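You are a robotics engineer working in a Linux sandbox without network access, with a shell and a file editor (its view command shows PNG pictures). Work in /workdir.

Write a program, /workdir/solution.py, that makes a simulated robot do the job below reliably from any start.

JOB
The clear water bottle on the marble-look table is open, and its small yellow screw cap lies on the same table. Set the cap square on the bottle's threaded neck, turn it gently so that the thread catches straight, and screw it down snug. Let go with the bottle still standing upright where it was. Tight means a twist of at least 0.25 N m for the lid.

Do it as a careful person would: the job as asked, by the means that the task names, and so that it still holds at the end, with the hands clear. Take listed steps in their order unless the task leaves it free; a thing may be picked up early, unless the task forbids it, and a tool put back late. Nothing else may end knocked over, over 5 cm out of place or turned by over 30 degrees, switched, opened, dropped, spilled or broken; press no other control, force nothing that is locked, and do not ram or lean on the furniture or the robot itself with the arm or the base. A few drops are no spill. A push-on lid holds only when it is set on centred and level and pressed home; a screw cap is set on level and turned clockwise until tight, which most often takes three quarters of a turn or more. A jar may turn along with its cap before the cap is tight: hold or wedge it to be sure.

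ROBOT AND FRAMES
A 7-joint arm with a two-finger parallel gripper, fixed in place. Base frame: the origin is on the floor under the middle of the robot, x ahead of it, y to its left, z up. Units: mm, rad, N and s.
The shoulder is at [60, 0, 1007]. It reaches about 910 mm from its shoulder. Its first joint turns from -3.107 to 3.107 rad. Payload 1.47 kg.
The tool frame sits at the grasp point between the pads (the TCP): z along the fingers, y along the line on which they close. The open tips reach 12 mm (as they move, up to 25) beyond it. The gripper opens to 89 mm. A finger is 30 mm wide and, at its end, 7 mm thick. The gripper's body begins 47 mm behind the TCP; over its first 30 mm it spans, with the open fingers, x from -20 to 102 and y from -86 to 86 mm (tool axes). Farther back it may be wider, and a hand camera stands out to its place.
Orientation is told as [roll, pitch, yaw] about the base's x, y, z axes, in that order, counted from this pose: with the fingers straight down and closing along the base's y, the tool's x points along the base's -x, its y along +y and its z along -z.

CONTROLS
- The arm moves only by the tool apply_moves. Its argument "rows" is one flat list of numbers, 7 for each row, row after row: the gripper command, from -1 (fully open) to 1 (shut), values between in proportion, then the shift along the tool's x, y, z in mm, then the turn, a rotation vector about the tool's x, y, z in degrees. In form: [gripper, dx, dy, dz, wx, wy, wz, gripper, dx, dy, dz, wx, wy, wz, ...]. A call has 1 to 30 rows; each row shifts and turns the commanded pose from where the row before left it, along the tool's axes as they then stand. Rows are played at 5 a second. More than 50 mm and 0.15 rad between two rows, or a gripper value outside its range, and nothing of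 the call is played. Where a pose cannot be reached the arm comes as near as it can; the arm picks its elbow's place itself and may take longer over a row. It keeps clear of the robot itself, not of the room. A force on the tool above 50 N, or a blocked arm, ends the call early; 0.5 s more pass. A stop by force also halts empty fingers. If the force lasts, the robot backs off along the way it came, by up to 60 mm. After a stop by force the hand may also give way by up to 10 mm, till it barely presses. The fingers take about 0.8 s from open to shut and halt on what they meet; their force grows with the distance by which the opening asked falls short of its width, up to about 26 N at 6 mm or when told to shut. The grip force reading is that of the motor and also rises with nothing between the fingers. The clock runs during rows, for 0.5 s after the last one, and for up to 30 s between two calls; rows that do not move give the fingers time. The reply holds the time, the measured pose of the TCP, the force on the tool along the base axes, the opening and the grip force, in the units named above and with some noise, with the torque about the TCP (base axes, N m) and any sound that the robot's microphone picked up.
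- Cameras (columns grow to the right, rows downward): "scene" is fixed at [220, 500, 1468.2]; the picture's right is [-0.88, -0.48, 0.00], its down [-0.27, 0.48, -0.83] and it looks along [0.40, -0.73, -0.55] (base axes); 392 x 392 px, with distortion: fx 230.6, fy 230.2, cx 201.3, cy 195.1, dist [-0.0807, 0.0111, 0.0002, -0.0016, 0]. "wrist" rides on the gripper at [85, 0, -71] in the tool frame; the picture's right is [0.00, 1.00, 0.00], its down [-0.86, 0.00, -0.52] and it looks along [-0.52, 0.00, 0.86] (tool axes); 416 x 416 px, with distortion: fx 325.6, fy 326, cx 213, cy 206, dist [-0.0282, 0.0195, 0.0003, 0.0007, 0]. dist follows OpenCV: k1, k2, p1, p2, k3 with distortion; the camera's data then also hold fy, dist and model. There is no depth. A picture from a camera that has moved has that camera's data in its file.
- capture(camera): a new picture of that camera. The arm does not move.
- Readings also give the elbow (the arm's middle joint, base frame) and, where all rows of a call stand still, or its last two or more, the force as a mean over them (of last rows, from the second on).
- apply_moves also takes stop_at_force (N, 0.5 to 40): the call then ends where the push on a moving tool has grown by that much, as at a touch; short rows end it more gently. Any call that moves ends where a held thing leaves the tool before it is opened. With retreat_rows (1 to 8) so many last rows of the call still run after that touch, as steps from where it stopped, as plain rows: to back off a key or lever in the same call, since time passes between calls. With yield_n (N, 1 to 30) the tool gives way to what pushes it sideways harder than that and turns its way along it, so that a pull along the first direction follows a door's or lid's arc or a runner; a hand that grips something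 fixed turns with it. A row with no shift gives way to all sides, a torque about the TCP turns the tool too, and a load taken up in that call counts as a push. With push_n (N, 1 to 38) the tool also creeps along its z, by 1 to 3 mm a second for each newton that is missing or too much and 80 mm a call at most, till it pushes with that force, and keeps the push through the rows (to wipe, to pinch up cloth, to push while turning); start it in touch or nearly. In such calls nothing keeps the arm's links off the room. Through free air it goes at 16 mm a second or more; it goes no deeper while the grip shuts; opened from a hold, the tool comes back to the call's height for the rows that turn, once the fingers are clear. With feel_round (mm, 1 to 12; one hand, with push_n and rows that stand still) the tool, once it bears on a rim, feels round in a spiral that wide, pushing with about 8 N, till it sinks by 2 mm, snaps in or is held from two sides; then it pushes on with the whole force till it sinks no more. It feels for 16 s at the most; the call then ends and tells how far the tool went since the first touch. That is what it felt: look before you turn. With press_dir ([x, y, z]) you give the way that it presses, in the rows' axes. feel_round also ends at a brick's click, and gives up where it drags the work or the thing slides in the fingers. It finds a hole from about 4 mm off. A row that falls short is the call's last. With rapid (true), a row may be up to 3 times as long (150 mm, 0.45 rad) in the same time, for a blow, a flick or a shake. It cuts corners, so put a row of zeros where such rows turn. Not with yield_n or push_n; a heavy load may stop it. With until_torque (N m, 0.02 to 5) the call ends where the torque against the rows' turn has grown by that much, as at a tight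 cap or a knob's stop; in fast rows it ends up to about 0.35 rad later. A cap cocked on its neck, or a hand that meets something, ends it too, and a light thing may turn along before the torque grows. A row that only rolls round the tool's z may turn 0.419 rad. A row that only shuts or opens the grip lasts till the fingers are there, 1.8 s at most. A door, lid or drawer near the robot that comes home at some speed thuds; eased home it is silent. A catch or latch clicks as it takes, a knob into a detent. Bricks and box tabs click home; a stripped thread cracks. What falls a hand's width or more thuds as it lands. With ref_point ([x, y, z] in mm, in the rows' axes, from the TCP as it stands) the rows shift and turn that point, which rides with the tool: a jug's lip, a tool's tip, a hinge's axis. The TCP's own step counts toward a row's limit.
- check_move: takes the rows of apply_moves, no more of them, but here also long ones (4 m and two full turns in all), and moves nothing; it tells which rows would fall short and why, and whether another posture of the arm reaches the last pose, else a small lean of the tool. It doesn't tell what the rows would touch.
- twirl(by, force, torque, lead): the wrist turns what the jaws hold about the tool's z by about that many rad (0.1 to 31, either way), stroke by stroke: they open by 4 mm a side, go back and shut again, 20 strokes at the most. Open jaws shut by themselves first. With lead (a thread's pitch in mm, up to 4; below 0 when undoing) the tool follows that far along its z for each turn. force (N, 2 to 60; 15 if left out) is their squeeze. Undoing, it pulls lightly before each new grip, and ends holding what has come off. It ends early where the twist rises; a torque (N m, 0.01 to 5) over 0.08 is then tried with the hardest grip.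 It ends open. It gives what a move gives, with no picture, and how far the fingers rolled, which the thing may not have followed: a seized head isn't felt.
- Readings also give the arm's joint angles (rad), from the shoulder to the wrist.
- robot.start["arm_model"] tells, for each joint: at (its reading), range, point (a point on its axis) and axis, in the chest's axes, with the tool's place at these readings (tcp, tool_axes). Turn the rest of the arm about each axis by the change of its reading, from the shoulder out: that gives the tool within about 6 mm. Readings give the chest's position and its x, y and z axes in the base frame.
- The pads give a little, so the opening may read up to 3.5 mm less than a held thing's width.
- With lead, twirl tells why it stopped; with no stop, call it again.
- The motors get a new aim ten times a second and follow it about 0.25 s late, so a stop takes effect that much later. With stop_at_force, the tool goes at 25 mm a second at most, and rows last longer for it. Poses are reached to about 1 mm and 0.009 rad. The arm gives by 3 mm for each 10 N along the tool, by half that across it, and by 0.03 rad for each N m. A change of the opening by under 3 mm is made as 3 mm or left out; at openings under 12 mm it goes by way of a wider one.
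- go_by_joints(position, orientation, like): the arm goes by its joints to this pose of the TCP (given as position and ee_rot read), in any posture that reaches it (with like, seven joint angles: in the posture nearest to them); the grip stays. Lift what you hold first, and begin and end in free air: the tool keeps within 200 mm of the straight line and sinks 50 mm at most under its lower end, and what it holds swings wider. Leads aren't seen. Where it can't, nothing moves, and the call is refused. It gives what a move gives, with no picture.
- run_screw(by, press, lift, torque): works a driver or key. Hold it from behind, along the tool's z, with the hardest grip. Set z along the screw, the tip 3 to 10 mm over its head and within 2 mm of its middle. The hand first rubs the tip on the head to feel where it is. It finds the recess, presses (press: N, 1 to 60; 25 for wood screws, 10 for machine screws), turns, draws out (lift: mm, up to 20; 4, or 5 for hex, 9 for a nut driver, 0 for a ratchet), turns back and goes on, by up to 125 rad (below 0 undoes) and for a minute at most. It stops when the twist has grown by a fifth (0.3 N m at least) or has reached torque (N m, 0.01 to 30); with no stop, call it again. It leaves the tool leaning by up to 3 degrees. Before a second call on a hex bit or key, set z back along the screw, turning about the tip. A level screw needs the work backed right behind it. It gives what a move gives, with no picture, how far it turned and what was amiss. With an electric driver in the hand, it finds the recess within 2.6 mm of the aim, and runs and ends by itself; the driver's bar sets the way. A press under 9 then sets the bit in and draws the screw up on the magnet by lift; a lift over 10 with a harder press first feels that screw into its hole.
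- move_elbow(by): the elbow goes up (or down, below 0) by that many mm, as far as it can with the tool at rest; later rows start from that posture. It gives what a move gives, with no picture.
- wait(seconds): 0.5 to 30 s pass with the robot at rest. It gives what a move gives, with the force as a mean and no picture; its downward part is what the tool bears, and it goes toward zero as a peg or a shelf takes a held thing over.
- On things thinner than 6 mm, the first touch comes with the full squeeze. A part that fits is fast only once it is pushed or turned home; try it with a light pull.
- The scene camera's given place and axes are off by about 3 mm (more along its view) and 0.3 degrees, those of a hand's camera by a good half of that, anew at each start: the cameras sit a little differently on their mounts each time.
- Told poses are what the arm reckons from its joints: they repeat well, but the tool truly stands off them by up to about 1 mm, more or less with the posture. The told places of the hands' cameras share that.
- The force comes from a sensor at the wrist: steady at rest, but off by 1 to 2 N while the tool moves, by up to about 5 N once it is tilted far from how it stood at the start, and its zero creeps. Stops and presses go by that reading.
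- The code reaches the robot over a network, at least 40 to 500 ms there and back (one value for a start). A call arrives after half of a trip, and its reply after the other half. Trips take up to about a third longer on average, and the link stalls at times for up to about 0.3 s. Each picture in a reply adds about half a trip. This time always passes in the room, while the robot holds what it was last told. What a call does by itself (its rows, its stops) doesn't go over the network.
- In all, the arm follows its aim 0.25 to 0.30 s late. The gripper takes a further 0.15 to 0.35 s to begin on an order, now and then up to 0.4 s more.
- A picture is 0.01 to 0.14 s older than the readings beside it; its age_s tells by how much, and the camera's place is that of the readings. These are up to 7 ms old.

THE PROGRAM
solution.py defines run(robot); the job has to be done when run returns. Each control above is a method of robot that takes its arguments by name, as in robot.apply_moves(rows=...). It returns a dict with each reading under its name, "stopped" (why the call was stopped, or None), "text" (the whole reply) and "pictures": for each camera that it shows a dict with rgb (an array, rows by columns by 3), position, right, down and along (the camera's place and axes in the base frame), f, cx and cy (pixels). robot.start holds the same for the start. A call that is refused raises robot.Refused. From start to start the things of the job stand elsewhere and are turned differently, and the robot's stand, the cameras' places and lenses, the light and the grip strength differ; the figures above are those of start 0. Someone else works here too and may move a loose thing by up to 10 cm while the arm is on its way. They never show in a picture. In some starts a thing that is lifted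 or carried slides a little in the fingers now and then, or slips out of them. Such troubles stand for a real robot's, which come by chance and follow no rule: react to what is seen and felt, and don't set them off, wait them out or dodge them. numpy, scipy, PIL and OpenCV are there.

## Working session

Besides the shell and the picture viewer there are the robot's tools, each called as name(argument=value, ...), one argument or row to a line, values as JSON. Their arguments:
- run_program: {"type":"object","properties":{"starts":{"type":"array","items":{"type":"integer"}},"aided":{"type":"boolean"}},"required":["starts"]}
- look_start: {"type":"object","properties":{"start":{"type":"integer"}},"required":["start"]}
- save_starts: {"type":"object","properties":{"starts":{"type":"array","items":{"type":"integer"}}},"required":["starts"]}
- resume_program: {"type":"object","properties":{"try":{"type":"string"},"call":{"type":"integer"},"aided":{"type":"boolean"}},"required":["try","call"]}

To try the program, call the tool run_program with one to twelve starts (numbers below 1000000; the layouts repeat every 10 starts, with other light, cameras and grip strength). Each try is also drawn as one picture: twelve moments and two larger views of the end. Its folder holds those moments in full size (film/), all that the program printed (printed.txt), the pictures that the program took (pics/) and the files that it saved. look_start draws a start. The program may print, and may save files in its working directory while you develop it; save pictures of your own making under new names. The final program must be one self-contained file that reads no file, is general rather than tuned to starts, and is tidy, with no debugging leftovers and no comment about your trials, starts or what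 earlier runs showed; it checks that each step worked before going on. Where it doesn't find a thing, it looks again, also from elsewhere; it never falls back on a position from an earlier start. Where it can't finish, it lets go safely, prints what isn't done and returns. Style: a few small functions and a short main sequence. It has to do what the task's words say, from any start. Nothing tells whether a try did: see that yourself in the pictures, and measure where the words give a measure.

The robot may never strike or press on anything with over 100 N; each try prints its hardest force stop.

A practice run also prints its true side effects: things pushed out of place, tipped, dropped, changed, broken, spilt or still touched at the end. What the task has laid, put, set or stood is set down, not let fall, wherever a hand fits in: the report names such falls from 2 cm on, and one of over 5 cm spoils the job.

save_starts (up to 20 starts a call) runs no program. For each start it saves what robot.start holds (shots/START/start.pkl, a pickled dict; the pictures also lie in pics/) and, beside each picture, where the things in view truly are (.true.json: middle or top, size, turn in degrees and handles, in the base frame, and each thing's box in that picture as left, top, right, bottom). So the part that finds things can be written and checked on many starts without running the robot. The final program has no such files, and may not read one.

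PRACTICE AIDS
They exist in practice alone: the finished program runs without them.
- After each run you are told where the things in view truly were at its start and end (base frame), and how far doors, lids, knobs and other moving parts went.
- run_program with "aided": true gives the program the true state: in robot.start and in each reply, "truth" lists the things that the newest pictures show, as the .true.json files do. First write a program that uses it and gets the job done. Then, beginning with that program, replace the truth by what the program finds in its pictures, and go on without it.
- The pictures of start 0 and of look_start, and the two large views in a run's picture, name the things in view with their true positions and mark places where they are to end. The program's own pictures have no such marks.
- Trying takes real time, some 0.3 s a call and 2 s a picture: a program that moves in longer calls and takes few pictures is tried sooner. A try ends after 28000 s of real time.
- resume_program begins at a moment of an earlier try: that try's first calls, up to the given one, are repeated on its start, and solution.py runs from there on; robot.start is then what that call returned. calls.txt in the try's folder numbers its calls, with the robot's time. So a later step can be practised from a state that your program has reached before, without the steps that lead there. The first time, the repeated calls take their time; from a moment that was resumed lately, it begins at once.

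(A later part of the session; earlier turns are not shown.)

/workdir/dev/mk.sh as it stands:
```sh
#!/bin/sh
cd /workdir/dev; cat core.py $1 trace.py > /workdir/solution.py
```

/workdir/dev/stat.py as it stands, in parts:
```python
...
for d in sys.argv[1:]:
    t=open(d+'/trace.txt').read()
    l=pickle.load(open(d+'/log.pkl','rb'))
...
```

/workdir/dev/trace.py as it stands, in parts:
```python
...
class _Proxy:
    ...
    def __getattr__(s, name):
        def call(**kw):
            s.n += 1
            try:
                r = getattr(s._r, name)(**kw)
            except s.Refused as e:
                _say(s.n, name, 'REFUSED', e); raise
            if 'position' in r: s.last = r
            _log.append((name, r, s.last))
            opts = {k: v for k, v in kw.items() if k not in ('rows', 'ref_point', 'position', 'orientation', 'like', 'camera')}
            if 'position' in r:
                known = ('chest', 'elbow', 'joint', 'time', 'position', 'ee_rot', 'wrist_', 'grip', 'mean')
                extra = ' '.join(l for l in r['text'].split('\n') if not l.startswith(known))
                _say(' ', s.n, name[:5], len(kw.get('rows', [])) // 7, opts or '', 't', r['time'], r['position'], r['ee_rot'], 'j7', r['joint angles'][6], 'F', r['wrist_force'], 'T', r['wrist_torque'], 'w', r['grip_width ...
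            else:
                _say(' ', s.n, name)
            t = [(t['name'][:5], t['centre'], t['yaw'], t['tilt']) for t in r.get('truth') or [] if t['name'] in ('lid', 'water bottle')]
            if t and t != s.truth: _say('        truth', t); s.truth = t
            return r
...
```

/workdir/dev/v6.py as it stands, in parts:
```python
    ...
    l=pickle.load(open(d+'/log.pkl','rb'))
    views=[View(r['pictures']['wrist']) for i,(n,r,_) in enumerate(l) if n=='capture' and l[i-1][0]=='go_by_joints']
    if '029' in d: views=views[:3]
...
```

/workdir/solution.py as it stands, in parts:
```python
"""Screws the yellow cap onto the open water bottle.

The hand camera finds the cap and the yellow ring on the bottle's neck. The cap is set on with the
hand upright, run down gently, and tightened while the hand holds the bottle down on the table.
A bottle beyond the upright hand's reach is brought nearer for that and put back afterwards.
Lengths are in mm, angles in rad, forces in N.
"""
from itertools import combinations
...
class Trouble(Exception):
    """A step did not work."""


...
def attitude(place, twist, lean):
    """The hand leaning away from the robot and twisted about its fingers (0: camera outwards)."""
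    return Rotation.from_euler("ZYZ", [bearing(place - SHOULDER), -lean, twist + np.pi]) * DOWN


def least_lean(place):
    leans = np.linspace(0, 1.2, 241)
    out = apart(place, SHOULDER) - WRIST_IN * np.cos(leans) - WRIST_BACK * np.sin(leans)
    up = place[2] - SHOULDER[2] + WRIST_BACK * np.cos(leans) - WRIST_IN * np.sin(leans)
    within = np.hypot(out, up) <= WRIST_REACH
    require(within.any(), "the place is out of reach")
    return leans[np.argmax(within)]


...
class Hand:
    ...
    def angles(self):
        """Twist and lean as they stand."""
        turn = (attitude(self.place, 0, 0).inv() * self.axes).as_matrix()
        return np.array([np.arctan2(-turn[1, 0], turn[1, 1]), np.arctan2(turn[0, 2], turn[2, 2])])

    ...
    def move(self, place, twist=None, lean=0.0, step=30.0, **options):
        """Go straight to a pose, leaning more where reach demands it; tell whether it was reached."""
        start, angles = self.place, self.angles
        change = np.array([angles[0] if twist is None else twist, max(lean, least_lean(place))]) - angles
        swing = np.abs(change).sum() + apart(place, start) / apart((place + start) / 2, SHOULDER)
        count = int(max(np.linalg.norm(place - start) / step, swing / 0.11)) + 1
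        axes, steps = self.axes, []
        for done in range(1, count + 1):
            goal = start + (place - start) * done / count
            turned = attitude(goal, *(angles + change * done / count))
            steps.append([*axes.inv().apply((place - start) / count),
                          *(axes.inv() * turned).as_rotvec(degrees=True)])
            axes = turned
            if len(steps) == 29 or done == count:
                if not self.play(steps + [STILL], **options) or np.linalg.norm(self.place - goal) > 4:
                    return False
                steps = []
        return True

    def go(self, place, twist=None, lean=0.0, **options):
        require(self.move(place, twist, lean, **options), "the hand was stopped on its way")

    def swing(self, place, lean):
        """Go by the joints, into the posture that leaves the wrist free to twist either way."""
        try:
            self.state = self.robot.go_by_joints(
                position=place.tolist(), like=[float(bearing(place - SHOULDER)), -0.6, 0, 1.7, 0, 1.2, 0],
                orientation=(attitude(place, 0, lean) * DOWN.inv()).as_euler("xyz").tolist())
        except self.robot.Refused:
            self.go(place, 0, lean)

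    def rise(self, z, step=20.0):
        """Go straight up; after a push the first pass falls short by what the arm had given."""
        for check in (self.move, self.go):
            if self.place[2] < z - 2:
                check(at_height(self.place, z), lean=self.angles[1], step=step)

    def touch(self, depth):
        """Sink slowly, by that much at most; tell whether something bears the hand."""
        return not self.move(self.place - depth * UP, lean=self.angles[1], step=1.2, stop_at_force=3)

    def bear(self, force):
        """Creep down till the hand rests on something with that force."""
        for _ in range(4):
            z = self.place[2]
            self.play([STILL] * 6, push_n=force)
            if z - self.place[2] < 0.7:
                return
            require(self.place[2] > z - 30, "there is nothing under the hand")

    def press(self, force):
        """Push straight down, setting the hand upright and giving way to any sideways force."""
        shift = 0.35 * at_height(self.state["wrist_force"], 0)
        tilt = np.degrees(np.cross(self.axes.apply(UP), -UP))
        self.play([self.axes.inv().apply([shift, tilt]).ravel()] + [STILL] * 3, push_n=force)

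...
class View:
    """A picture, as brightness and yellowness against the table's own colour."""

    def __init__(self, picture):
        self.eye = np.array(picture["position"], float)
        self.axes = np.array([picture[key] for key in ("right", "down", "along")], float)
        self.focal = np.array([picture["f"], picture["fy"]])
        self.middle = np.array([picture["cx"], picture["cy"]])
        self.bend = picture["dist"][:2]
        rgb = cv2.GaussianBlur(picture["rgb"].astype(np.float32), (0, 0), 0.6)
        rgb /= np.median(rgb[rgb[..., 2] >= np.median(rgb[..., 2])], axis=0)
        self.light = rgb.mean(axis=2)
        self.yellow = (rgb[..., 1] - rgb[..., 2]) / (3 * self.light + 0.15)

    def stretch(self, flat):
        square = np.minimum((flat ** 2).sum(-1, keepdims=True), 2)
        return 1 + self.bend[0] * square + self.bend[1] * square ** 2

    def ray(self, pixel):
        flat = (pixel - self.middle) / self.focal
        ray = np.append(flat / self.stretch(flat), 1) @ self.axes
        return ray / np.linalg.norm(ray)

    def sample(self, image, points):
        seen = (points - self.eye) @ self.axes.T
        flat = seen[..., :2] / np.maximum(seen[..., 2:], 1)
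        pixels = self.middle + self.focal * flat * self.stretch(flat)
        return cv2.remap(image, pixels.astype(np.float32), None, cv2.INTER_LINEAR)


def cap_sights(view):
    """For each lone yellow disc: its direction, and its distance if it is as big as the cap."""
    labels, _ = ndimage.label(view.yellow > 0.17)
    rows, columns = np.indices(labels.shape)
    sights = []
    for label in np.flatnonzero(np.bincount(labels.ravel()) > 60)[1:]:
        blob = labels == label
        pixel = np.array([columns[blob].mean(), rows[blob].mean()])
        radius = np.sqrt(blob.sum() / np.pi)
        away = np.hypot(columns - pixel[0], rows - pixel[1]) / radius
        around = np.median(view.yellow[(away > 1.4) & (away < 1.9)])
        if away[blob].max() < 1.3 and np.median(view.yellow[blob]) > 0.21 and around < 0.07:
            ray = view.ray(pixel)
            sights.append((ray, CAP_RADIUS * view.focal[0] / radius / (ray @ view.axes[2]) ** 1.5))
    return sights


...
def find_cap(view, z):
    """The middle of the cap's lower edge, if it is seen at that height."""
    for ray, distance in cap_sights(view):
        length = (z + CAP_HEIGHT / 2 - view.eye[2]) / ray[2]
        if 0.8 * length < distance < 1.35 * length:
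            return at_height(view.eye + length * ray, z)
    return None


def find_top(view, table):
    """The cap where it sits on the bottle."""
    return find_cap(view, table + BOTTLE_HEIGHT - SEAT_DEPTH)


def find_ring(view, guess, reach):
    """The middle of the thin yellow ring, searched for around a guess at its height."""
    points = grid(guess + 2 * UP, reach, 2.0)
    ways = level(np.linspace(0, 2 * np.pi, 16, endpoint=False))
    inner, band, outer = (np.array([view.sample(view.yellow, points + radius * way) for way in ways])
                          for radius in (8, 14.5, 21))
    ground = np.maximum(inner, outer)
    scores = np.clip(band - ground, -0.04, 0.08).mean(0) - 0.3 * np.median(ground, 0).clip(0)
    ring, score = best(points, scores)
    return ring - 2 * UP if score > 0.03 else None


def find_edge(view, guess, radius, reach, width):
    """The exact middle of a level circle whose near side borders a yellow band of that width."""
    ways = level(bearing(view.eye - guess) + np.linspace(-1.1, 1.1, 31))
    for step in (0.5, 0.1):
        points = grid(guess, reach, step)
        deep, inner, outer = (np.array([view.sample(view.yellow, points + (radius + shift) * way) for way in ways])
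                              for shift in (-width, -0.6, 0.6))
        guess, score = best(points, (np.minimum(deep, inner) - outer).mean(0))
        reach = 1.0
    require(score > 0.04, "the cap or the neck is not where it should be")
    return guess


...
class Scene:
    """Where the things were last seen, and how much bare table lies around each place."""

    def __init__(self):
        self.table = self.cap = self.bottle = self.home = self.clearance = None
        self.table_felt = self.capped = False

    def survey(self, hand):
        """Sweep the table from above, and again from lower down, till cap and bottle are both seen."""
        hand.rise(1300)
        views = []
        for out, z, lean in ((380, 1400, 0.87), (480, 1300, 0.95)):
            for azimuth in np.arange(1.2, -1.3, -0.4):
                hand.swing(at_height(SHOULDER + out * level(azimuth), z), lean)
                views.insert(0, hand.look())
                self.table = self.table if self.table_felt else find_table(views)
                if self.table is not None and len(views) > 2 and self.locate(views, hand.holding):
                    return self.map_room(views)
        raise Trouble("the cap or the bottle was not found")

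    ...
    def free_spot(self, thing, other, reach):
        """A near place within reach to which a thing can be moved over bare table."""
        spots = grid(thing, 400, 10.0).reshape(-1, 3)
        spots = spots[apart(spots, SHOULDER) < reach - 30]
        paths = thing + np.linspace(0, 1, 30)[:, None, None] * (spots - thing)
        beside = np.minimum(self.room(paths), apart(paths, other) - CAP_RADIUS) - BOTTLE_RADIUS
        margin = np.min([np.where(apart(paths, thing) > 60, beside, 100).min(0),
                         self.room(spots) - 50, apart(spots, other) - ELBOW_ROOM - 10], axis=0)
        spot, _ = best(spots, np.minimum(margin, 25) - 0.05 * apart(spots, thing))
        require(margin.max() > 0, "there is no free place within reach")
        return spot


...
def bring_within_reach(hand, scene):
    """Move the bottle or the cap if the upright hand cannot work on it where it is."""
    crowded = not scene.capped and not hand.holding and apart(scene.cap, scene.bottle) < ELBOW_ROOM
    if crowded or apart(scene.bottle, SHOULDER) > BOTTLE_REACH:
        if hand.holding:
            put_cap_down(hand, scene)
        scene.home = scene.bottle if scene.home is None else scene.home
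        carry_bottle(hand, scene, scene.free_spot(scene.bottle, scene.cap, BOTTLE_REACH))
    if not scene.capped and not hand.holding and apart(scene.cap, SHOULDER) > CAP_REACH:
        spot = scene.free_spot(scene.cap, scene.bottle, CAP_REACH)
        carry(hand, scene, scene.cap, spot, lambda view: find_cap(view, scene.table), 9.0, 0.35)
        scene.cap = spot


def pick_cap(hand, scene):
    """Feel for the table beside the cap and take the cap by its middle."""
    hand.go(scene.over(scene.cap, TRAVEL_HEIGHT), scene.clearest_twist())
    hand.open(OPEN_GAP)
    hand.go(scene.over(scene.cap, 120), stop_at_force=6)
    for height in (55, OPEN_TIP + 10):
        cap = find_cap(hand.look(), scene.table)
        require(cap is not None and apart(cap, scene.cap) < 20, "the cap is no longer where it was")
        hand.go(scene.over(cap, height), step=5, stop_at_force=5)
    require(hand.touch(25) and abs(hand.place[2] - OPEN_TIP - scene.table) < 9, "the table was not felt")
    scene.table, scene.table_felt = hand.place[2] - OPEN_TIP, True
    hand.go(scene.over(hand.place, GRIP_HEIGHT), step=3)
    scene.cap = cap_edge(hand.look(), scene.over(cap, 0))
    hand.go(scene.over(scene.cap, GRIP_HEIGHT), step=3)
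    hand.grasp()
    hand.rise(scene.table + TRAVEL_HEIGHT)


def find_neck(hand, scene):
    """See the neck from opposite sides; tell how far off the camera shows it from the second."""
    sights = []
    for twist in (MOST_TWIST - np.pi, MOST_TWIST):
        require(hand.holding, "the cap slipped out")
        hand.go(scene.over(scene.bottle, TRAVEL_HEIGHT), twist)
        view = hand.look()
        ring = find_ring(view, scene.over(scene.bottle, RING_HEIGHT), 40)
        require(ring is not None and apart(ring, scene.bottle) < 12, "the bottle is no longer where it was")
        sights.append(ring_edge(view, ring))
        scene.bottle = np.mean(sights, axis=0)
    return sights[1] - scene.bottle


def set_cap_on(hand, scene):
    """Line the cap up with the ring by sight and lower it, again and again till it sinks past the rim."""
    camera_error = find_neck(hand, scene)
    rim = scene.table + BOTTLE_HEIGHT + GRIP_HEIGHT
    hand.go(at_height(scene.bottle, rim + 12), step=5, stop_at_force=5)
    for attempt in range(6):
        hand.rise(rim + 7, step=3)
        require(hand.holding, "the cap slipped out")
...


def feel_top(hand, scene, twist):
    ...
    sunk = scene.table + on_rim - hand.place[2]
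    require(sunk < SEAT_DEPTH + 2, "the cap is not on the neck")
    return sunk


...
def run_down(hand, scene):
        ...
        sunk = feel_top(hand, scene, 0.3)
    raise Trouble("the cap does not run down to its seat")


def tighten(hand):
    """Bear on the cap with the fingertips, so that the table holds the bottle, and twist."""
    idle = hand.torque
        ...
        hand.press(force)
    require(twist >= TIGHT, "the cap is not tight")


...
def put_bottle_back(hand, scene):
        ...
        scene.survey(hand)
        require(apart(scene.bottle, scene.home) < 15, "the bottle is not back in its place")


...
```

```bash
cd /workdir; cp dev/core.py dev/core_v2.py; cat > dev/core.py <<'E'
"""Screws the yellow cap onto the open water bottle.

The hand camera finds the cap and the yellow ring on the bottle's neck. The cap is set on with the
hand upright, run down gently, and tightened while the hand holds the bottle down on the table.
A bottle beyond the upright hand's reach is brought nearer for that and put back afterwards.
Lengths are in mm, angles in rad, forces in N.
"""
from itertools import combinations

import cv2
import numpy as np
from scipy import ndimage
from scipy.spatial.transform import Rotation

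CAP_RADIUS, CAP_HEIGHT = 15.8, 13.0
BOTTLE_RADIUS, BOTTLE_HEIGHT = 32.0, 213.0
RING_HEIGHT = 198.0                     # of the lower edge of the yellow ring on the neck
CAP_EDGE, RING_EDGE = 14.5, 14.8        # radii at which the yellow of each is seen to end
CATCH_DEPTH, SEAT_DEPTH = 6.8, 9.7      # how far the cap sinks over the rim: to the thread, to its seat
TIGHT = 0.28                            # N m, a little over what is asked

SHOULDER = np.array([60.0, 0.0, 1007.0])
WRIST_IN, WRIST_BACK, WRIST_REACH = 76.0, 247.0, 635.0
CAP_REACH, BOTTLE_REACH = 690.0, 565.0  # how far out the upright hand can work on each
CAP_LEAN, BOTTLE_LEAN = 0.35, 0.75      # of the hand that fetches them from farther out
ELBOW_ROOM = 110.0                      # that the hand needs between cap and bottle
FINGER_WIDTH, WIDEST_GAP = 30.0, 89.0
OPEN_GAP, OPEN_TIP = 55.0, 22.0         # the fingers' gap, and how far they then reach past the TCP
PRESS_GAP, PRESS_TIP = 21.0, 25.5
GRIP_HEIGHT = 26.5                      # of the TCP over the held cap's lower edge
TRAVEL_HEIGHT = BOTTLE_HEIGHT + 70.0
MOST_TWIST = 2.7
HAND_OUTLINE = np.array([[110, 0], [102, 45], [50, 70], [0, 86], [-40, 70], [-62, 30], [-62, -30],
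                         [-40, -70], [0, -86], [50, -70], [102, -45]], float)
SWEEPS = ((380, 1400, 0.87), (320, 1400, 0.45), (480, 1300, 0.95))  # how far out, how high, what lean
UP = np.array([0.0, 0.0, 1.0])
DOWN = Rotation.from_euler("y", np.pi)
STILL = np.zeros(6)


class Trouble(Exception):
    """A step did not work."""


def require(condition, complaint):
    if not condition:
        raise Trouble(complaint)


# Geometry

def level(angle):
    return np.stack([np.cos(angle), np.sin(angle), np.zeros_like(angle)], -1)


def bearing(vector):
    return np.arctan2(vector[1], vector[0])


def apart(a, b):
    return np.linalg.norm((a - b)[..., :2], axis=-1)


def at_height(place, z):
    return np.array([place[0], place[1], z])


def grid(middle, reach, step):
    ticks = np.arange(-reach, reach + step / 2, step)
    x, y = np.meshgrid(ticks, ticks, indexing="ij")
    return middle + np.dstack([x, y, 0 * x])


def best(points, scores):
    index = np.unravel_index(np.argmax(scores), scores.shape)
    return points[index], scores[index]


def attitude(place, twist, lean):
    """The hand leaning away from the robot and twisted about its fingers (0: camera outwards)."""
    return Rotation.from_euler("ZYZ", [bearing(place - SHOULDER), -lean, twist + np.pi]) * DOWN


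def least_lean(place):
    leans = np.linspace(0, 1.2, 241)
    out = apart(place, SHOULDER) - WRIST_IN * np.cos(leans) - WRIST_BACK * np.sin(leans)
    up = place[2] - SHOULDER[2] + WRIST_BACK * np.cos(leans) - WRIST_IN * np.sin(leans)
    within = np.hypot(out, up) <= WRIST_REACH
    require(within.any(), "the place is out of reach")
    return leans[np.argmax(within)]


# The hand

class Hand:
    def __init__(self, robot):
        self.robot, self.state, self.grip = robot, robot.start, -1.0

    @property
    def place(self):
        return np.array(self.state["position"], float)

    @property
    def axes(self):
        return Rotation.from_euler("xyz", self.state["ee_rot"]) * DOWN

    @property
    def angles(self):
        """Twist and lean as they stand."""
        turn = (attitude(self.place, 0, 0).inv() * self.axes).as_matrix()
        return np.array([np.arctan2(-turn[1, 0], turn[1, 1]), np.arctan2(turn[0, 2], turn[2, 2])])

    @property
    def torque(self):
        return self.state["wrist_torque"][2]

    @property
    def holding(self):
        return self.grip == 1 and 20 < self.state["grip_width"] < 35 and self.state["gripper_force"] > 8

    def look(self):
        return View(self.robot.capture(camera="wrist")["pictures"]["wrist"])

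    def play(self, steps, **options):
        rows = [float(value) for step in steps for value in (self.grip, *step)]
        self.state = self.robot.apply_moves(rows=rows, **options)
        return not self.state["stopped"]

    def open(self, gap):
        self.grip = 1 - 2 * gap / WIDEST_GAP
        self.play([STILL] * 4)

    def grasp(self):
        self.open(38)
        self.open(0)
        if not self.holding:
            self.open(OPEN_GAP)
            raise Trouble("the fingers missed")

    def move(self, place, twist=None, lean=0.0, step=20.0, **options):
        """Go straight to a pose, leaning more where reach demands it; tell whether it was reached."""
        start, angles = self.place, self.angles
        change = np.array([angles[0] if twist is None else twist, max(lean, least_lean(place))]) - angles
        swing = np.abs(change).sum() + apart(place, start) / apart((place + start) / 2, SHOULDER)
        count = int(max(np.linalg.norm(place - start) / step, swing / 0.11)) + 1
        axes, steps = self.axes, []
        for done in range(1, count + 1):
            goal = start + (place - start) * done / count
            turned = attitude(goal, *(angles + change * done / count))
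            steps.append([*axes.inv().apply((place - start) / count),
                          *(axes.inv() * turned).as_rotvec(degrees=True)])
            axes = turned
            if len(steps) == 29 or done == count:
                if not self.play(steps + [STILL], **options) or np.linalg.norm(self.place - goal) > 4:
                    return False
                steps = []
        return True

    def go(self, place, twist=None, lean=0.0, **options):
        require(self.move(place, twist, lean, **options), "the hand was stopped on its way")

    def swing(self, place, lean):
        """Go by the joints, into the posture that leaves the wrist free to twist either way."""
        try:
            self.state = self.robot.go_by_joints(
                position=place.tolist(), like=[float(bearing(place - SHOULDER)), -0.6, 0, 1.7, 0, 1.2, 0],
                orientation=(attitude(place, 0, lean) * DOWN.inv()).as_euler("xyz").tolist())
        except self.robot.Refused:
            self.go(place, 0, lean)

    def rise(self, z, step=12.0):
        """Go straight up; after a push the first pass falls short by what the arm had given."""
        for advance in (self.move, self.go):
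            if self.place[2] < z - 2:
                advance(at_height(self.place, z), lean=self.angles[1], step=step)

    def touch(self, depth):
        """Sink slowly, by that much at most; tell whether something bears the hand."""
        return not self.move(self.place - depth * UP, lean=self.angles[1], step=1.2, stop_at_force=3)

    def bear(self, force):
        """Creep down till the hand rests on something with that force."""
        for _ in range(4):
            z = self.place[2]
            self.play([STILL] * 6, push_n=force)
            if z - self.place[2] < 0.7:
                return

    def press(self, force):
        """Push straight down, setting the hand upright and giving way to any sideways force."""
        shift = 0.35 * at_height(self.state["wrist_force"], 0)
        tilt = np.degrees(np.cross(self.axes.apply(UP), -UP))
        self.play([self.axes.inv().apply([shift, tilt]).ravel()] + [STILL] * 3, push_n=force)

    def turn(self, angle, rows, force, **options):
        """Turn clockwise about the fingers while pushing down."""
        self.press(force)
        return self.play([[0, 0, 0, 0, 0, np.degrees(angle) / rows]] * rows, push_n=force, **options)


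# Seeing

class View:
    """A picture, as brightness and yellowness against the table's own colour."""

    def __init__(self, picture):
        self.eye = np.array(picture["position"], float)
        self.axes = np.array([picture[key] for key in ("right", "down", "along")], float)
        self.focal = np.array([picture["f"], picture["fy"]])
        self.middle = np.array([picture["cx"], picture["cy"]])
        self.bend = picture["dist"][:2]
        rgb = cv2.GaussianBlur(picture["rgb"].astype(np.float32), (0, 0), 0.6)
        rgb /= np.median(rgb[rgb[..., 2] >= np.median(rgb[..., 2])], axis=0)
        self.light = rgb.mean(axis=2)
        self.yellow = (rgb[..., 1] - rgb[..., 2]) / (3 * self.light + 0.15)

    def stretch(self, flat):
        square = np.minimum((flat ** 2).sum(-1, keepdims=True), 2)
        return 1 + self.bend[0] * square + self.bend[1] * square ** 2

    def ray(self, pixel):
        flat = (pixel - self.middle) / self.focal
        ray = np.append(flat / self.stretch(flat), 1) @ self.axes
        return ray / np.linalg.norm(ray)

    def sample(self, image, points):
        seen = (points - self.eye) @ self.axes.T
        flat = seen[..., :2] / np.maximum(seen[..., 2:], 1)
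        pixels = self.middle + self.focal * flat * self.stretch(flat)
        return cv2.remap(image, pixels.astype(np.float32), None, cv2.INTER_LINEAR)


def cap_sights(view):
    """For each lone yellow disc: its direction, and its distance if it is as big as the cap."""
    labels, _ = ndimage.label(view.yellow > 0.17)
    rows, columns = np.indices(labels.shape)
    sights = []
    for label in np.flatnonzero(np.bincount(labels.ravel()) > 60)[1:]:
        blob = labels == label
        pixel = np.array([columns[blob].mean(), rows[blob].mean()])
        radius = np.sqrt(blob.sum() / np.pi)
        away = np.hypot(columns - pixel[0], rows - pixel[1]) / radius
        if away[blob].max() < 1.3 and np.median(view.yellow[blob]) > 0.21:
            if np.median(view.yellow[(away > 1.4) & (away < 1.9)]) < 0.07:
                ray = view.ray(pixel)
                sights.append((ray, CAP_RADIUS * view.focal[0] / radius / (ray @ view.axes[2]) ** 1.5))
    return sights


def find_table(views):
    """The table's height, from where two lines of sight to the loose cap cross."""
    for one, other in combinations(views, 2):
        for ray, distance in cap_sights(one):
            for other_ray, _ in cap_sights(other):
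                lengths = np.linalg.lstsq(np.c_[ray, -other_ray], other.eye - one.eye, rcond=None)[0]
                middle = one.eye + lengths[0] * ray
                miss = np.linalg.norm(other.eye + lengths[1] * other_ray - middle)
                if miss < 6 and 0.8 * lengths[0] < distance < 1.35 * lengths[0]:
                    return middle[2] - CAP_HEIGHT / 2
    return None


def find_cap(view, z):
    """The middle of the cap's lower edge, if it is seen at that height."""
    for ray, distance in cap_sights(view):
        length = (z + CAP_HEIGHT / 2 - view.eye[2]) / ray[2]
        if 0.8 * length < distance < 1.35 * length:
            return at_height(view.eye + length * ray, z)
    return None


def find_top(view, table):
    """The cap where it sits on the bottle."""
    return find_cap(view, table + BOTTLE_HEIGHT - SEAT_DEPTH)


def find_ring(view, guess, reach):
    """The middle of the thin yellow ring, searched for around a guess at its height."""
    points = grid(guess + 2 * UP, reach, 2.0)
    ways = level(np.linspace(0, 2 * np.pi, 16, endpoint=False))
    inner, band, outer = (np.array([view.sample(view.yellow, points + radius * way) for way in ways])
                          for radius in (8, 14.5, 21))
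    ground = np.maximum(inner, outer)
    scores = np.clip(band - ground, -0.04, 0.08).mean(0) - 0.3 * np.median(ground, 0).clip(0)
    ring, score = best(points, scores)
    return ring - 2 * UP if score > 0.03 else None


def find_edge(view, guess, radius, reach, width):
    """The exact middle of a level circle whose near side borders a yellow band of that width."""
    ways = level(bearing(view.eye - guess) + np.linspace(-1.1, 1.1, 31))
    for step in (0.5, 0.1):
        points = grid(guess, reach, step)
        deep, inner, outer = (np.array([view.sample(view.yellow, points + (radius + shift) * way) for way in ways])
                              for shift in (-width, -0.6, 0.6))
        guess, score = best(points, (np.minimum(deep, inner) - outer).mean(0))
        reach = 1.0
    require(score > 0.04, "the cap or the neck is not where it should be")
    return guess


def cap_edge(view, guess):
    return find_edge(view, guess, CAP_EDGE, 12, 5.0)


def ring_edge(view, guess):
    return find_edge(view, guess, RING_EDGE, 5, 0.6)


def confirmed(findings):
    """The latest place on which two views agree."""
    places = [place for place in reversed(findings) if place is not None]
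    return next(((a + b) / 2 for a, b in combinations(places, 2) if apart(a, b) < 15), None)


class Scene:
    """Where the things were last seen, and how much bare table lies around each place."""

    def __init__(self):
        self.table = self.cap = self.bottle = self.home = self.clearance = None
        self.table_felt = self.capped = False

    def survey(self, hand, cap_needed):
        """Sweep the table from one viewpoint after another, till the things are found."""
        views, findings = [], []
        self.table = self.table if self.table_felt else None
        for view in viewpoints(hand):
            views.append(view)
            self.table = find_table(views) if self.table is None else self.table
            if self.table is None or len(views) < 3:
                continue
            findings += map(self.search, views[len(findings):])
            top, cap, ring = map(confirmed, zip(*findings))
            self.capped = top is not None
            if self.capped or ring is not None and (cap is not None or not cap_needed):
                self.bottle = top if self.capped else ring
                self.cap = top if self.capped else self.cap if cap is None else cap
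                self.map_room(views)
                return
        raise Trouble("the cap or the bottle was not found")

    def search(self, view):
        ahead = self.over(view.eye + 450 * view.axes[2], RING_HEIGHT)
        return find_top(view, self.table), find_cap(view, self.table), find_ring(view, ahead, 360)

    def sight_neck(self, view):
        """The neck in a close view."""
        guess = self.over(self.bottle, RING_HEIGHT)
        neck = find_top(view, self.table) if self.capped else find_ring(view, guess, 40)
        require(neck is not None and apart(neck, guess) < 20, "the bottle is no longer where it was")
        return self.over(neck, RING_HEIGHT)

    def map_room(self, views):
        places, bare = grid(at_height(SHOULDER, self.table), 1000, 5.0), []
        for view in views:
            covered = ndimage.median_filter((view.yellow > 0.085) | (view.light < 0.4), 5)
            bare.append(view.sample(np.float32(~ndimage.binary_fill_holes(covered)), places) > 0.5)
        self.clearance = 5.0 * ndimage.distance_transform_edt(np.any(bare, axis=0))

    def over(self, thing, height):
        return at_height(thing, self.table + height)

    def room(self, points):
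        cells = (points - SHOULDER + 1000)[..., :2] / 5.0
        return ndimage.map_coordinates(self.clearance, np.moveaxis(cells, -1, 0), order=1)

    def clearest_twist(self):
        """The twist that keeps the hand farthest from other things while it is down at the cap."""
        def room_at(twist):
            outline = self.cap + attitude(self.cap, twist, 0).apply(np.c_[HAND_OUTLINE, 0 * HAND_OUTLINE[:, 0]])
            return min(self.room(outline).min(), apart(outline, self.bottle).min() - BOTTLE_RADIUS, 40)
        return max(np.linspace(-MOST_TWIST, MOST_TWIST, 55), key=lambda twist: room_at(twist) - abs(twist))

    def free_spot(self, thing, other, reach):
        """A near place within reach to which a thing can be moved over bare table."""
        spots = grid(thing, 400, 10.0).reshape(-1, 3)
        spots = spots[apart(spots, SHOULDER) < reach - 30]
        paths = thing + np.linspace(0, 1, 30)[:, None, None] * (spots - thing)
        beside = np.minimum(self.room(paths), apart(paths, other) - CAP_RADIUS) - BOTTLE_RADIUS
        margin = np.min([np.where(apart(paths, thing) > 60, beside, 100).min(0),
                         self.room(spots) - 50, apart(spots, other) - ELBOW_ROOM - 10], axis=0)
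        require(margin.max() > 0, "there is no free place within reach")
        return best(spots, np.minimum(margin, 25) - 0.05 * apart(spots, thing))[0]


def viewpoints(hand):
    hand.rise(1300, step=25)
    if not hand.holding:
        hand.open(WIDEST_GAP)
    for out, z, lean in SWEEPS:
        for azimuth in np.arange(1.2, -1.3, -0.4):
            hand.swing(at_height(SHOULDER + out * level(azimuth), z), lean)
            yield hand.look()


# Moving things

def set_down(hand, scene):
    if hand.holding:
        hand.touch(30)
    hand.open(70)
    hand.rise(scene.table + TRAVEL_HEIGHT)


def carry(hand, scene, shift):
    """Move what was just grasped, barely clear of the table; stop at once if its weight goes."""
    lean, lifted = hand.angles[1], hand.place + 12 * UP
    try:
        hand.go(lifted, 0, lean, step=2)
        require(hand.holding and hand.move(lifted + at_height(shift, 0), 0, lean, step=8, stop_at_force=2.5),
                "what was carried slipped or met something")
    finally:
        set_down(hand, scene)


def move_bottle(hand, scene, spot):
    def hold(neck, lift):
        return scene.over(neck, RING_HEIGHT + lift) - attitude(neck, 0, BOTTLE_LEAN).apply(OPEN_TIP * UP)

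    hand.go(hold(scene.bottle, 120), 0, BOTTLE_LEAN)
    hand.open(70)
    hand.go(hold(scene.bottle, 60), 0, BOTTLE_LEAN, stop_at_force=6)
    neck = scene.sight_neck(hand.look())
    hand.go(hold(neck, 0), 0, BOTTLE_LEAN, step=3, stop_at_force=5)
    hand.grasp()
    scene.home = neck if scene.home is None else scene.home
    carry(hand, scene, hold(spot, 0) - hold(neck, 0))
    scene.bottle = spot


def take_cap(hand, scene, lean=0.0):
    """Feel for the table beside the cap and take the cap by its middle."""
    tip = OPEN_TIP * np.cos(lean) + FINGER_WIDTH / 2 * np.sin(lean)
    hand.go(scene.over(scene.cap, TRAVEL_HEIGHT), 0 if lean else scene.clearest_twist(), lean)
    hand.open(OPEN_GAP)
    hand.go(scene.over(scene.cap, 120), lean=lean, stop_at_force=6)
    for height in (60, tip + 14):
        cap = find_cap(hand.look(), scene.table)
        require(cap is not None and apart(cap, scene.cap) < 20, "the cap is no longer where it was")
        hand.go(scene.over(cap, height), lean=lean, step=5, stop_at_force=5)
    require(hand.touch(33), "the table was not felt")
    scene.table, scene.table_felt = hand.place[2] - tip, True
    height = tip + GRIP_HEIGHT - OPEN_TIP
    hand.go(scene.over(hand.place, height), lean=lean, step=3)
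    scene.cap = cap_edge(hand.look(), scene.over(cap, 0))
    hand.go(scene.over(scene.cap, height), lean=lean, step=3)
    hand.grasp()


def put_cap_down(hand, scene):
    scene.cap = scene.free_spot(scene.cap, scene.bottle, CAP_REACH)
    hand.rise(scene.table + TRAVEL_HEIGHT)
    hand.go(scene.over(scene.cap, TRAVEL_HEIGHT), scene.clearest_twist())
    hand.go(scene.over(scene.cap, GRIP_HEIGHT + 15), stop_at_force=5)
    set_down(hand, scene)


def bring_within_reach(hand, scene):
    """Move the bottle or the cap if the upright hand cannot work on it where it is."""
    cap_loose = not scene.capped and not hand.holding
    crowded = cap_loose and apart(scene.cap, scene.bottle) < ELBOW_ROOM
    if crowded or apart(scene.bottle, SHOULDER) > BOTTLE_REACH:
        if hand.holding:
            put_cap_down(hand, scene)
        move_bottle(hand, scene, scene.free_spot(scene.bottle, scene.cap, BOTTLE_REACH))
    if cap_loose and apart(scene.cap, SHOULDER) > CAP_REACH:
        spot = scene.free_spot(scene.cap, scene.bottle, CAP_REACH)
        take_cap(hand, scene, CAP_LEAN)
        carry(hand, scene, spot - scene.cap)
        scene.cap = spot


# Capping

def measure_neck(hand, scene):
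    """See the neck from opposite sides; tell how far off the camera shows it from the second."""
    hand.rise(scene.table + TRAVEL_HEIGHT)
    sights = []
    for twist in (MOST_TWIST - np.pi, MOST_TWIST):
        require(scene.capped or hand.holding, "the cap slipped out")
        hand.go(scene.over(scene.bottle, TRAVEL_HEIGHT), twist)
        view = hand.look()
        sights.append(ring_edge(view, scene.sight_neck(view)))
        scene.bottle = np.mean(sights, axis=0)
    return sights[1] - scene.bottle


def set_cap_on(hand, scene, camera_error):
    """Line the cap up with the ring by sight and lower it, again and again till it sinks past the rim."""
    rim = scene.table + BOTTLE_HEIGHT + GRIP_HEIGHT
    hand.go(at_height(scene.bottle, rim + 12), step=5, stop_at_force=5)
    for attempt in range(6):
        hand.rise(rim + 7, step=3)
        require(hand.holding, "the cap slipped out")
        view = hand.look()
        cap = cap_edge(view, scene.over(hand.place, BOTTLE_HEIGHT + hand.place[2] - rim))
        ring = ring_edge(view, scene.over(scene.bottle + camera_error, RING_HEIGHT))
        scene.bottle = ring - camera_error
        search = 0.8 * (attempt > 1) * level(2.4 * attempt)
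        hand.go(at_height(hand.place + ring - cap + search, hand.place[2]))
        hand.bear(4)
        if abs(rim - hand.place[2] - CATCH_DEPTH) < 2:
            return
        rim = hand.place[2]


def feel_top(hand, scene, twist):
    """Let go and rest the fingertips on the cap; tell how far it has sunk over the rim."""
    on_rim = BOTTLE_HEIGHT + CAP_HEIGHT + PRESS_TIP
    hand.open(44)
    hand.rise(scene.table + on_rim + 5, step=5)
    hand.go(scene.over(scene.bottle, on_rim + 5), twist)
    hand.open(PRESS_GAP)
    hand.bear(5)
    sunk = scene.table + on_rim - hand.place[2]
    require(sunk < SEAT_DEPTH + 2, "the cap is not on the neck")
    return sunk


def regrip(hand, scene, sunk):
    hand.rise(hand.place[2] + 6, step=3)
    hand.open(44)
    hand.go(at_height(scene.bottle, hand.place[2]), MOST_TWIST)
    hand.go(scene.over(scene.bottle, BOTTLE_HEIGHT - sunk + GRIP_HEIGHT), step=3, stop_at_force=5)
    hand.grasp()


def run_down(hand, scene):
    """Start the thread under a light push and turn the cap, never by force, down to its seat."""
    sunk = feel_top(hand, scene, MOST_TWIST)
    for _ in range(4):
        if sunk > SEAT_DEPTH - 1.2:
            return
        regrip(hand, scene, sunk)
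        require(sunk > CATCH_DEPTH - 2.5, "the cap is not square on the neck")
        if hand.turn(0.8, 6, 6, until_torque=0.07):
            hand.turn(3.7, 24, 14, until_torque=0.07)
        hand.press(1)
        scene.bottle = hand.place
        sunk = feel_top(hand, scene, 0.4)
    raise Trouble("the cap does not run down to its seat")


def tighten(hand):
    """Bear on the cap with the fingertips, so that the table holds the bottle, and twist."""
    idle, twist = hand.torque, 0
    hand.press(20)
    for _ in range(6):
        if twist < TIGHT:
            hand.press(38)
            hand.press(38)
            hand.turn(0.25, 8, 38)
            twist = hand.torque - idle
    for force in (15, 5, 1):
        hand.press(force)
    require(twist >= TIGHT, "the cap is not tight")


# The job

def cap_bottle(hand, scene):
    scene.survey(hand, cap_needed=not hand.holding)
    bring_within_reach(hand, scene)
    if not scene.capped and not hand.holding:
        take_cap(hand, scene)
    camera_error = measure_neck(hand, scene)
    if not scene.capped:
        set_cap_on(hand, scene, camera_error)
    run_down(hand, scene)
    tighten(hand)


def leave_in_place(hand, scene):
    """Empty the hand, put the bottle back if it was moved, and see that it stands there."""
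    if hand.holding:
        put_cap_down(hand, scene)
    scene.survey(hand, cap_needed=False)
    if scene.home is not None and apart(scene.bottle, scene.home) > 15:
        move_bottle(hand, scene, scene.home)
        scene.survey(hand, cap_needed=False)
        require(apart(scene.bottle, scene.home) < 15, "the bottle is not back in its place")


def persist(step, hand, scene, tries):
    for _ in range(tries):
        try:
            step(hand, scene)
            return True
        except (Trouble, hand.robot.Refused) as trouble:
            print("Trouble:", trouble)
    return False


def run(robot):
    hand, scene = Hand(robot), Scene()
    tight = persist(cap_bottle, hand, scene, 7)
    in_place = persist(leave_in_place, hand, scene, 4)
    if not (tight and scene.capped):
        print("Not done: the cap is not seen to be screwed down tight.")
    if not in_place:
        print("Not done: the bottle is not seen to stand where it was.")
E
python - <<'E'
t=open('/workdir/dev/trace.py').read()
import re
t=re.sub(r"for _n in _quiet \+ \(.*\):","for _n in _quiet + ('feel_top', 'set_down', 'carry', 'move_bottle', 'take_cap', 'measure_neck', 'set_cap_on', 'regrip', 'run_down', 'tighten', 'flip_cap', 'put_cap_down', 'cap_bottle', 'leave_in_place'):",t)
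open('/workdir/dev/trace.py','w').write(t)
s=open('/workdir/dev/stat.py').read()
s=s.replace('''r"9 \\{''','''r" 8 \\{''')
s=s.replace("    t=open(d+","    if not glob.glob(d+'/log.pkl'): print(d,'NO LOG'); continue\n    t=open(d+")
open('/workdir/dev/stat.py','w').write(s)
E
grep -n "tq=" dev/stat.py; dev/mk.sh; python -m pyflakes dev/core.py 2>&1 | head
```

```text
7:    tq=re.findall(r" 8 \{'push_n': 38\}.*? T \[.*?, .*?, (.*?)\]",t)
python3.13: No module named pyflakes
```

run_program(
  starts=[4,25,29,31,32,33,34,35,36,37,38,39],
  aided=true,
)

```text
start 4: the program ran to its end; ended at 210 s after 102 calls; force stops 0; side effects: none; picture: runs/033_start4/film.png
truly, at the start (base frame, mm): water bottle middle [481.0, 366.0, 986.0], turned -135.0 degrees
truly, at the end (base frame, mm): water bottle middle [482.0, 366.0, 986.0], turned -138.0 degrees; lid middle [482.0, 366.0, 1090.0], turned -66.0 degrees
Trouble: the cap slipped out

start 25: the program ran to its end; ended at 272 s after 128 calls; force stops 0; side effects: none; picture: runs/033_start25/film.png
truly, at the start (base frame, mm): water bottle middle [575.0, 494.0, 986.0], turned -155.0 degrees
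truly, at the end (base frame, mm): water bottle middle [576.0, 495.0, 986.0], turned -172.0 degrees
Trouble: the cap slipped out

start 29: the program ran to its end; ended at 160 s after 72 calls; force stops 0; side effects: none; picture: runs/033_start29/film.png
truly, at the start (base frame, mm): water bottle middle [336.0, 221.0, 986.0], turned 118.0 degrees
truly, at the end (base frame, mm): water bottle middle [336.0, 220.0, 986.0], turned 109.0 degrees; lid middle [336.0, 220.0, 1090.0], turned -102.0 degrees

start 31: the program ran to its end; ended at 820 s after 454 calls; force stops 0; side effects: none; picture: runs/033_start31/film.png
truly, at the start (base frame, mm): water bottle middle [662.0, 392.0, 986.0], turned -17.0 degrees
truly, at the end (base frame, mm): water bottle middle [661.0, 390.0, 986.0], turned -12.0 degrees
Trouble: the cap is not on the neck
Trouble: the cap is no longer where it was
Trouble: the cap is not square on the neck
Trouble: the cap is not square on the neck
Trouble: the cap is not square on the neck
Trouble: the cap is not square on the neck
Trouble: the cap is not square on the neck
Trouble: the hand was stopped on its way
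Trouble: what was carried slipped or met something
Not done: the cap is not seen to be screwed down tight.

start 32: the program ran to its end; ended at 145 s after 80 calls; force stops 0; side effects: none; picture: runs/033_start32/film.png
truly, at the start (base frame, mm): water bottle middle [401.0, 223.0, 986.0], turned -176.0 degrees
truly, at the end (base frame, mm): water bottle middle [401.0, 221.0, 986.0], turned 166.0 degrees; lid middle [401.0, 221.0, 1090.0], turned -109.0 degrees

start 33: the program ran to its end; ended at 163 s after 73 calls; force stops 0; side effects: none; picture: runs/033_start33/film.png
truly, at the start (base frame, mm): water bottle middle [542.0, 268.0, 986.0], turned 168.0 degrees
truly, at the end (base frame, mm): water bottle middle [541.0, 269.0, 986.0], turned 153.0 degrees; lid middle [541.0, 269.0, 1090.0], turned -115.0 degrees

start 34: the program ran to its end; ended at 167 s after 92 calls; force stops 0; side effects: none; picture: runs/033_start34/film.png
truly, at the start (base frame, mm): water bottle middle [481.0, 366.0, 986.0], turned -135.0 degrees
truly, at the end (base frame, mm): water bottle middle [480.0, 365.0, 986.0], turned -142.0 degrees; lid middle [480.0, 365.0, 1090.0], turned -98.0 degrees

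start 35: the program ran to its end; ended at 227 s after 106 calls; force stops 0; side effects: none; picture: runs/033_start35/film.png
truly, at the start (base frame, mm): water bottle middle [575.0, 494.0, 986.0], turned -155.0 degrees
truly, at the end (base frame, mm): water bottle middle [576.0, 495.0, 986.0], turned -160.0 degrees

start 36: the program ran to its end; ended at 158 s after 80 calls; force stops 0; side effects: none; picture: runs/033_start36/film.png
truly, at the start (base frame, mm): water bottle middle [339.0, 410.0, 986.0], turned 165.0 degrees
truly, at the end (base frame, mm): water bottle middle [342.0, 410.0, 986.0], turned 153.0 degrees; lid middle [342.0, 410.0, 1090.0], turned -88.0 degrees

start 37: the program ran to its end; ended at 295 s after 119 calls; force stops 0; side effects: none; picture: runs/033_start37/film.png
truly, at the start (base frame, mm): water bottle middle [559.0, 482.0, 986.0], turned -80.0 degrees
truly, at the end (base frame, mm): water bottle middle [560.0, 483.0, 986.0], turned -105.0 degrees

start 38: the program ran to its end; ended at 221 s after 117 calls; force stops 0; side effects: none; picture: runs/033_start38/film.png
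truly, at the start (base frame, mm): water bottle middle [515.0, 374.0, 986.0], turned 60.0 degrees
truly, at the end (base frame, mm): water bottle middle [514.0, 373.0, 986.0], turned 44.0 degrees; lid middle [514.0, 373.0, 1090.0], turned -104.0 degrees

start 39: the program ran to its end; ended at 137 s after 73 calls; force stops 0; side effects: none; picture: runs/033_start39/film.png
truly, at the start (base frame, mm): water bottle middle [337.0, 221.0, 986.0], turned 118.0 degrees
truly, at the end (base frame, mm): water bottle middle [338.0, 220.0, 986.0], turned 104.0 degrees; lid middle [338.0, 220.0, 1090.0], turned -105.0 degrees
```

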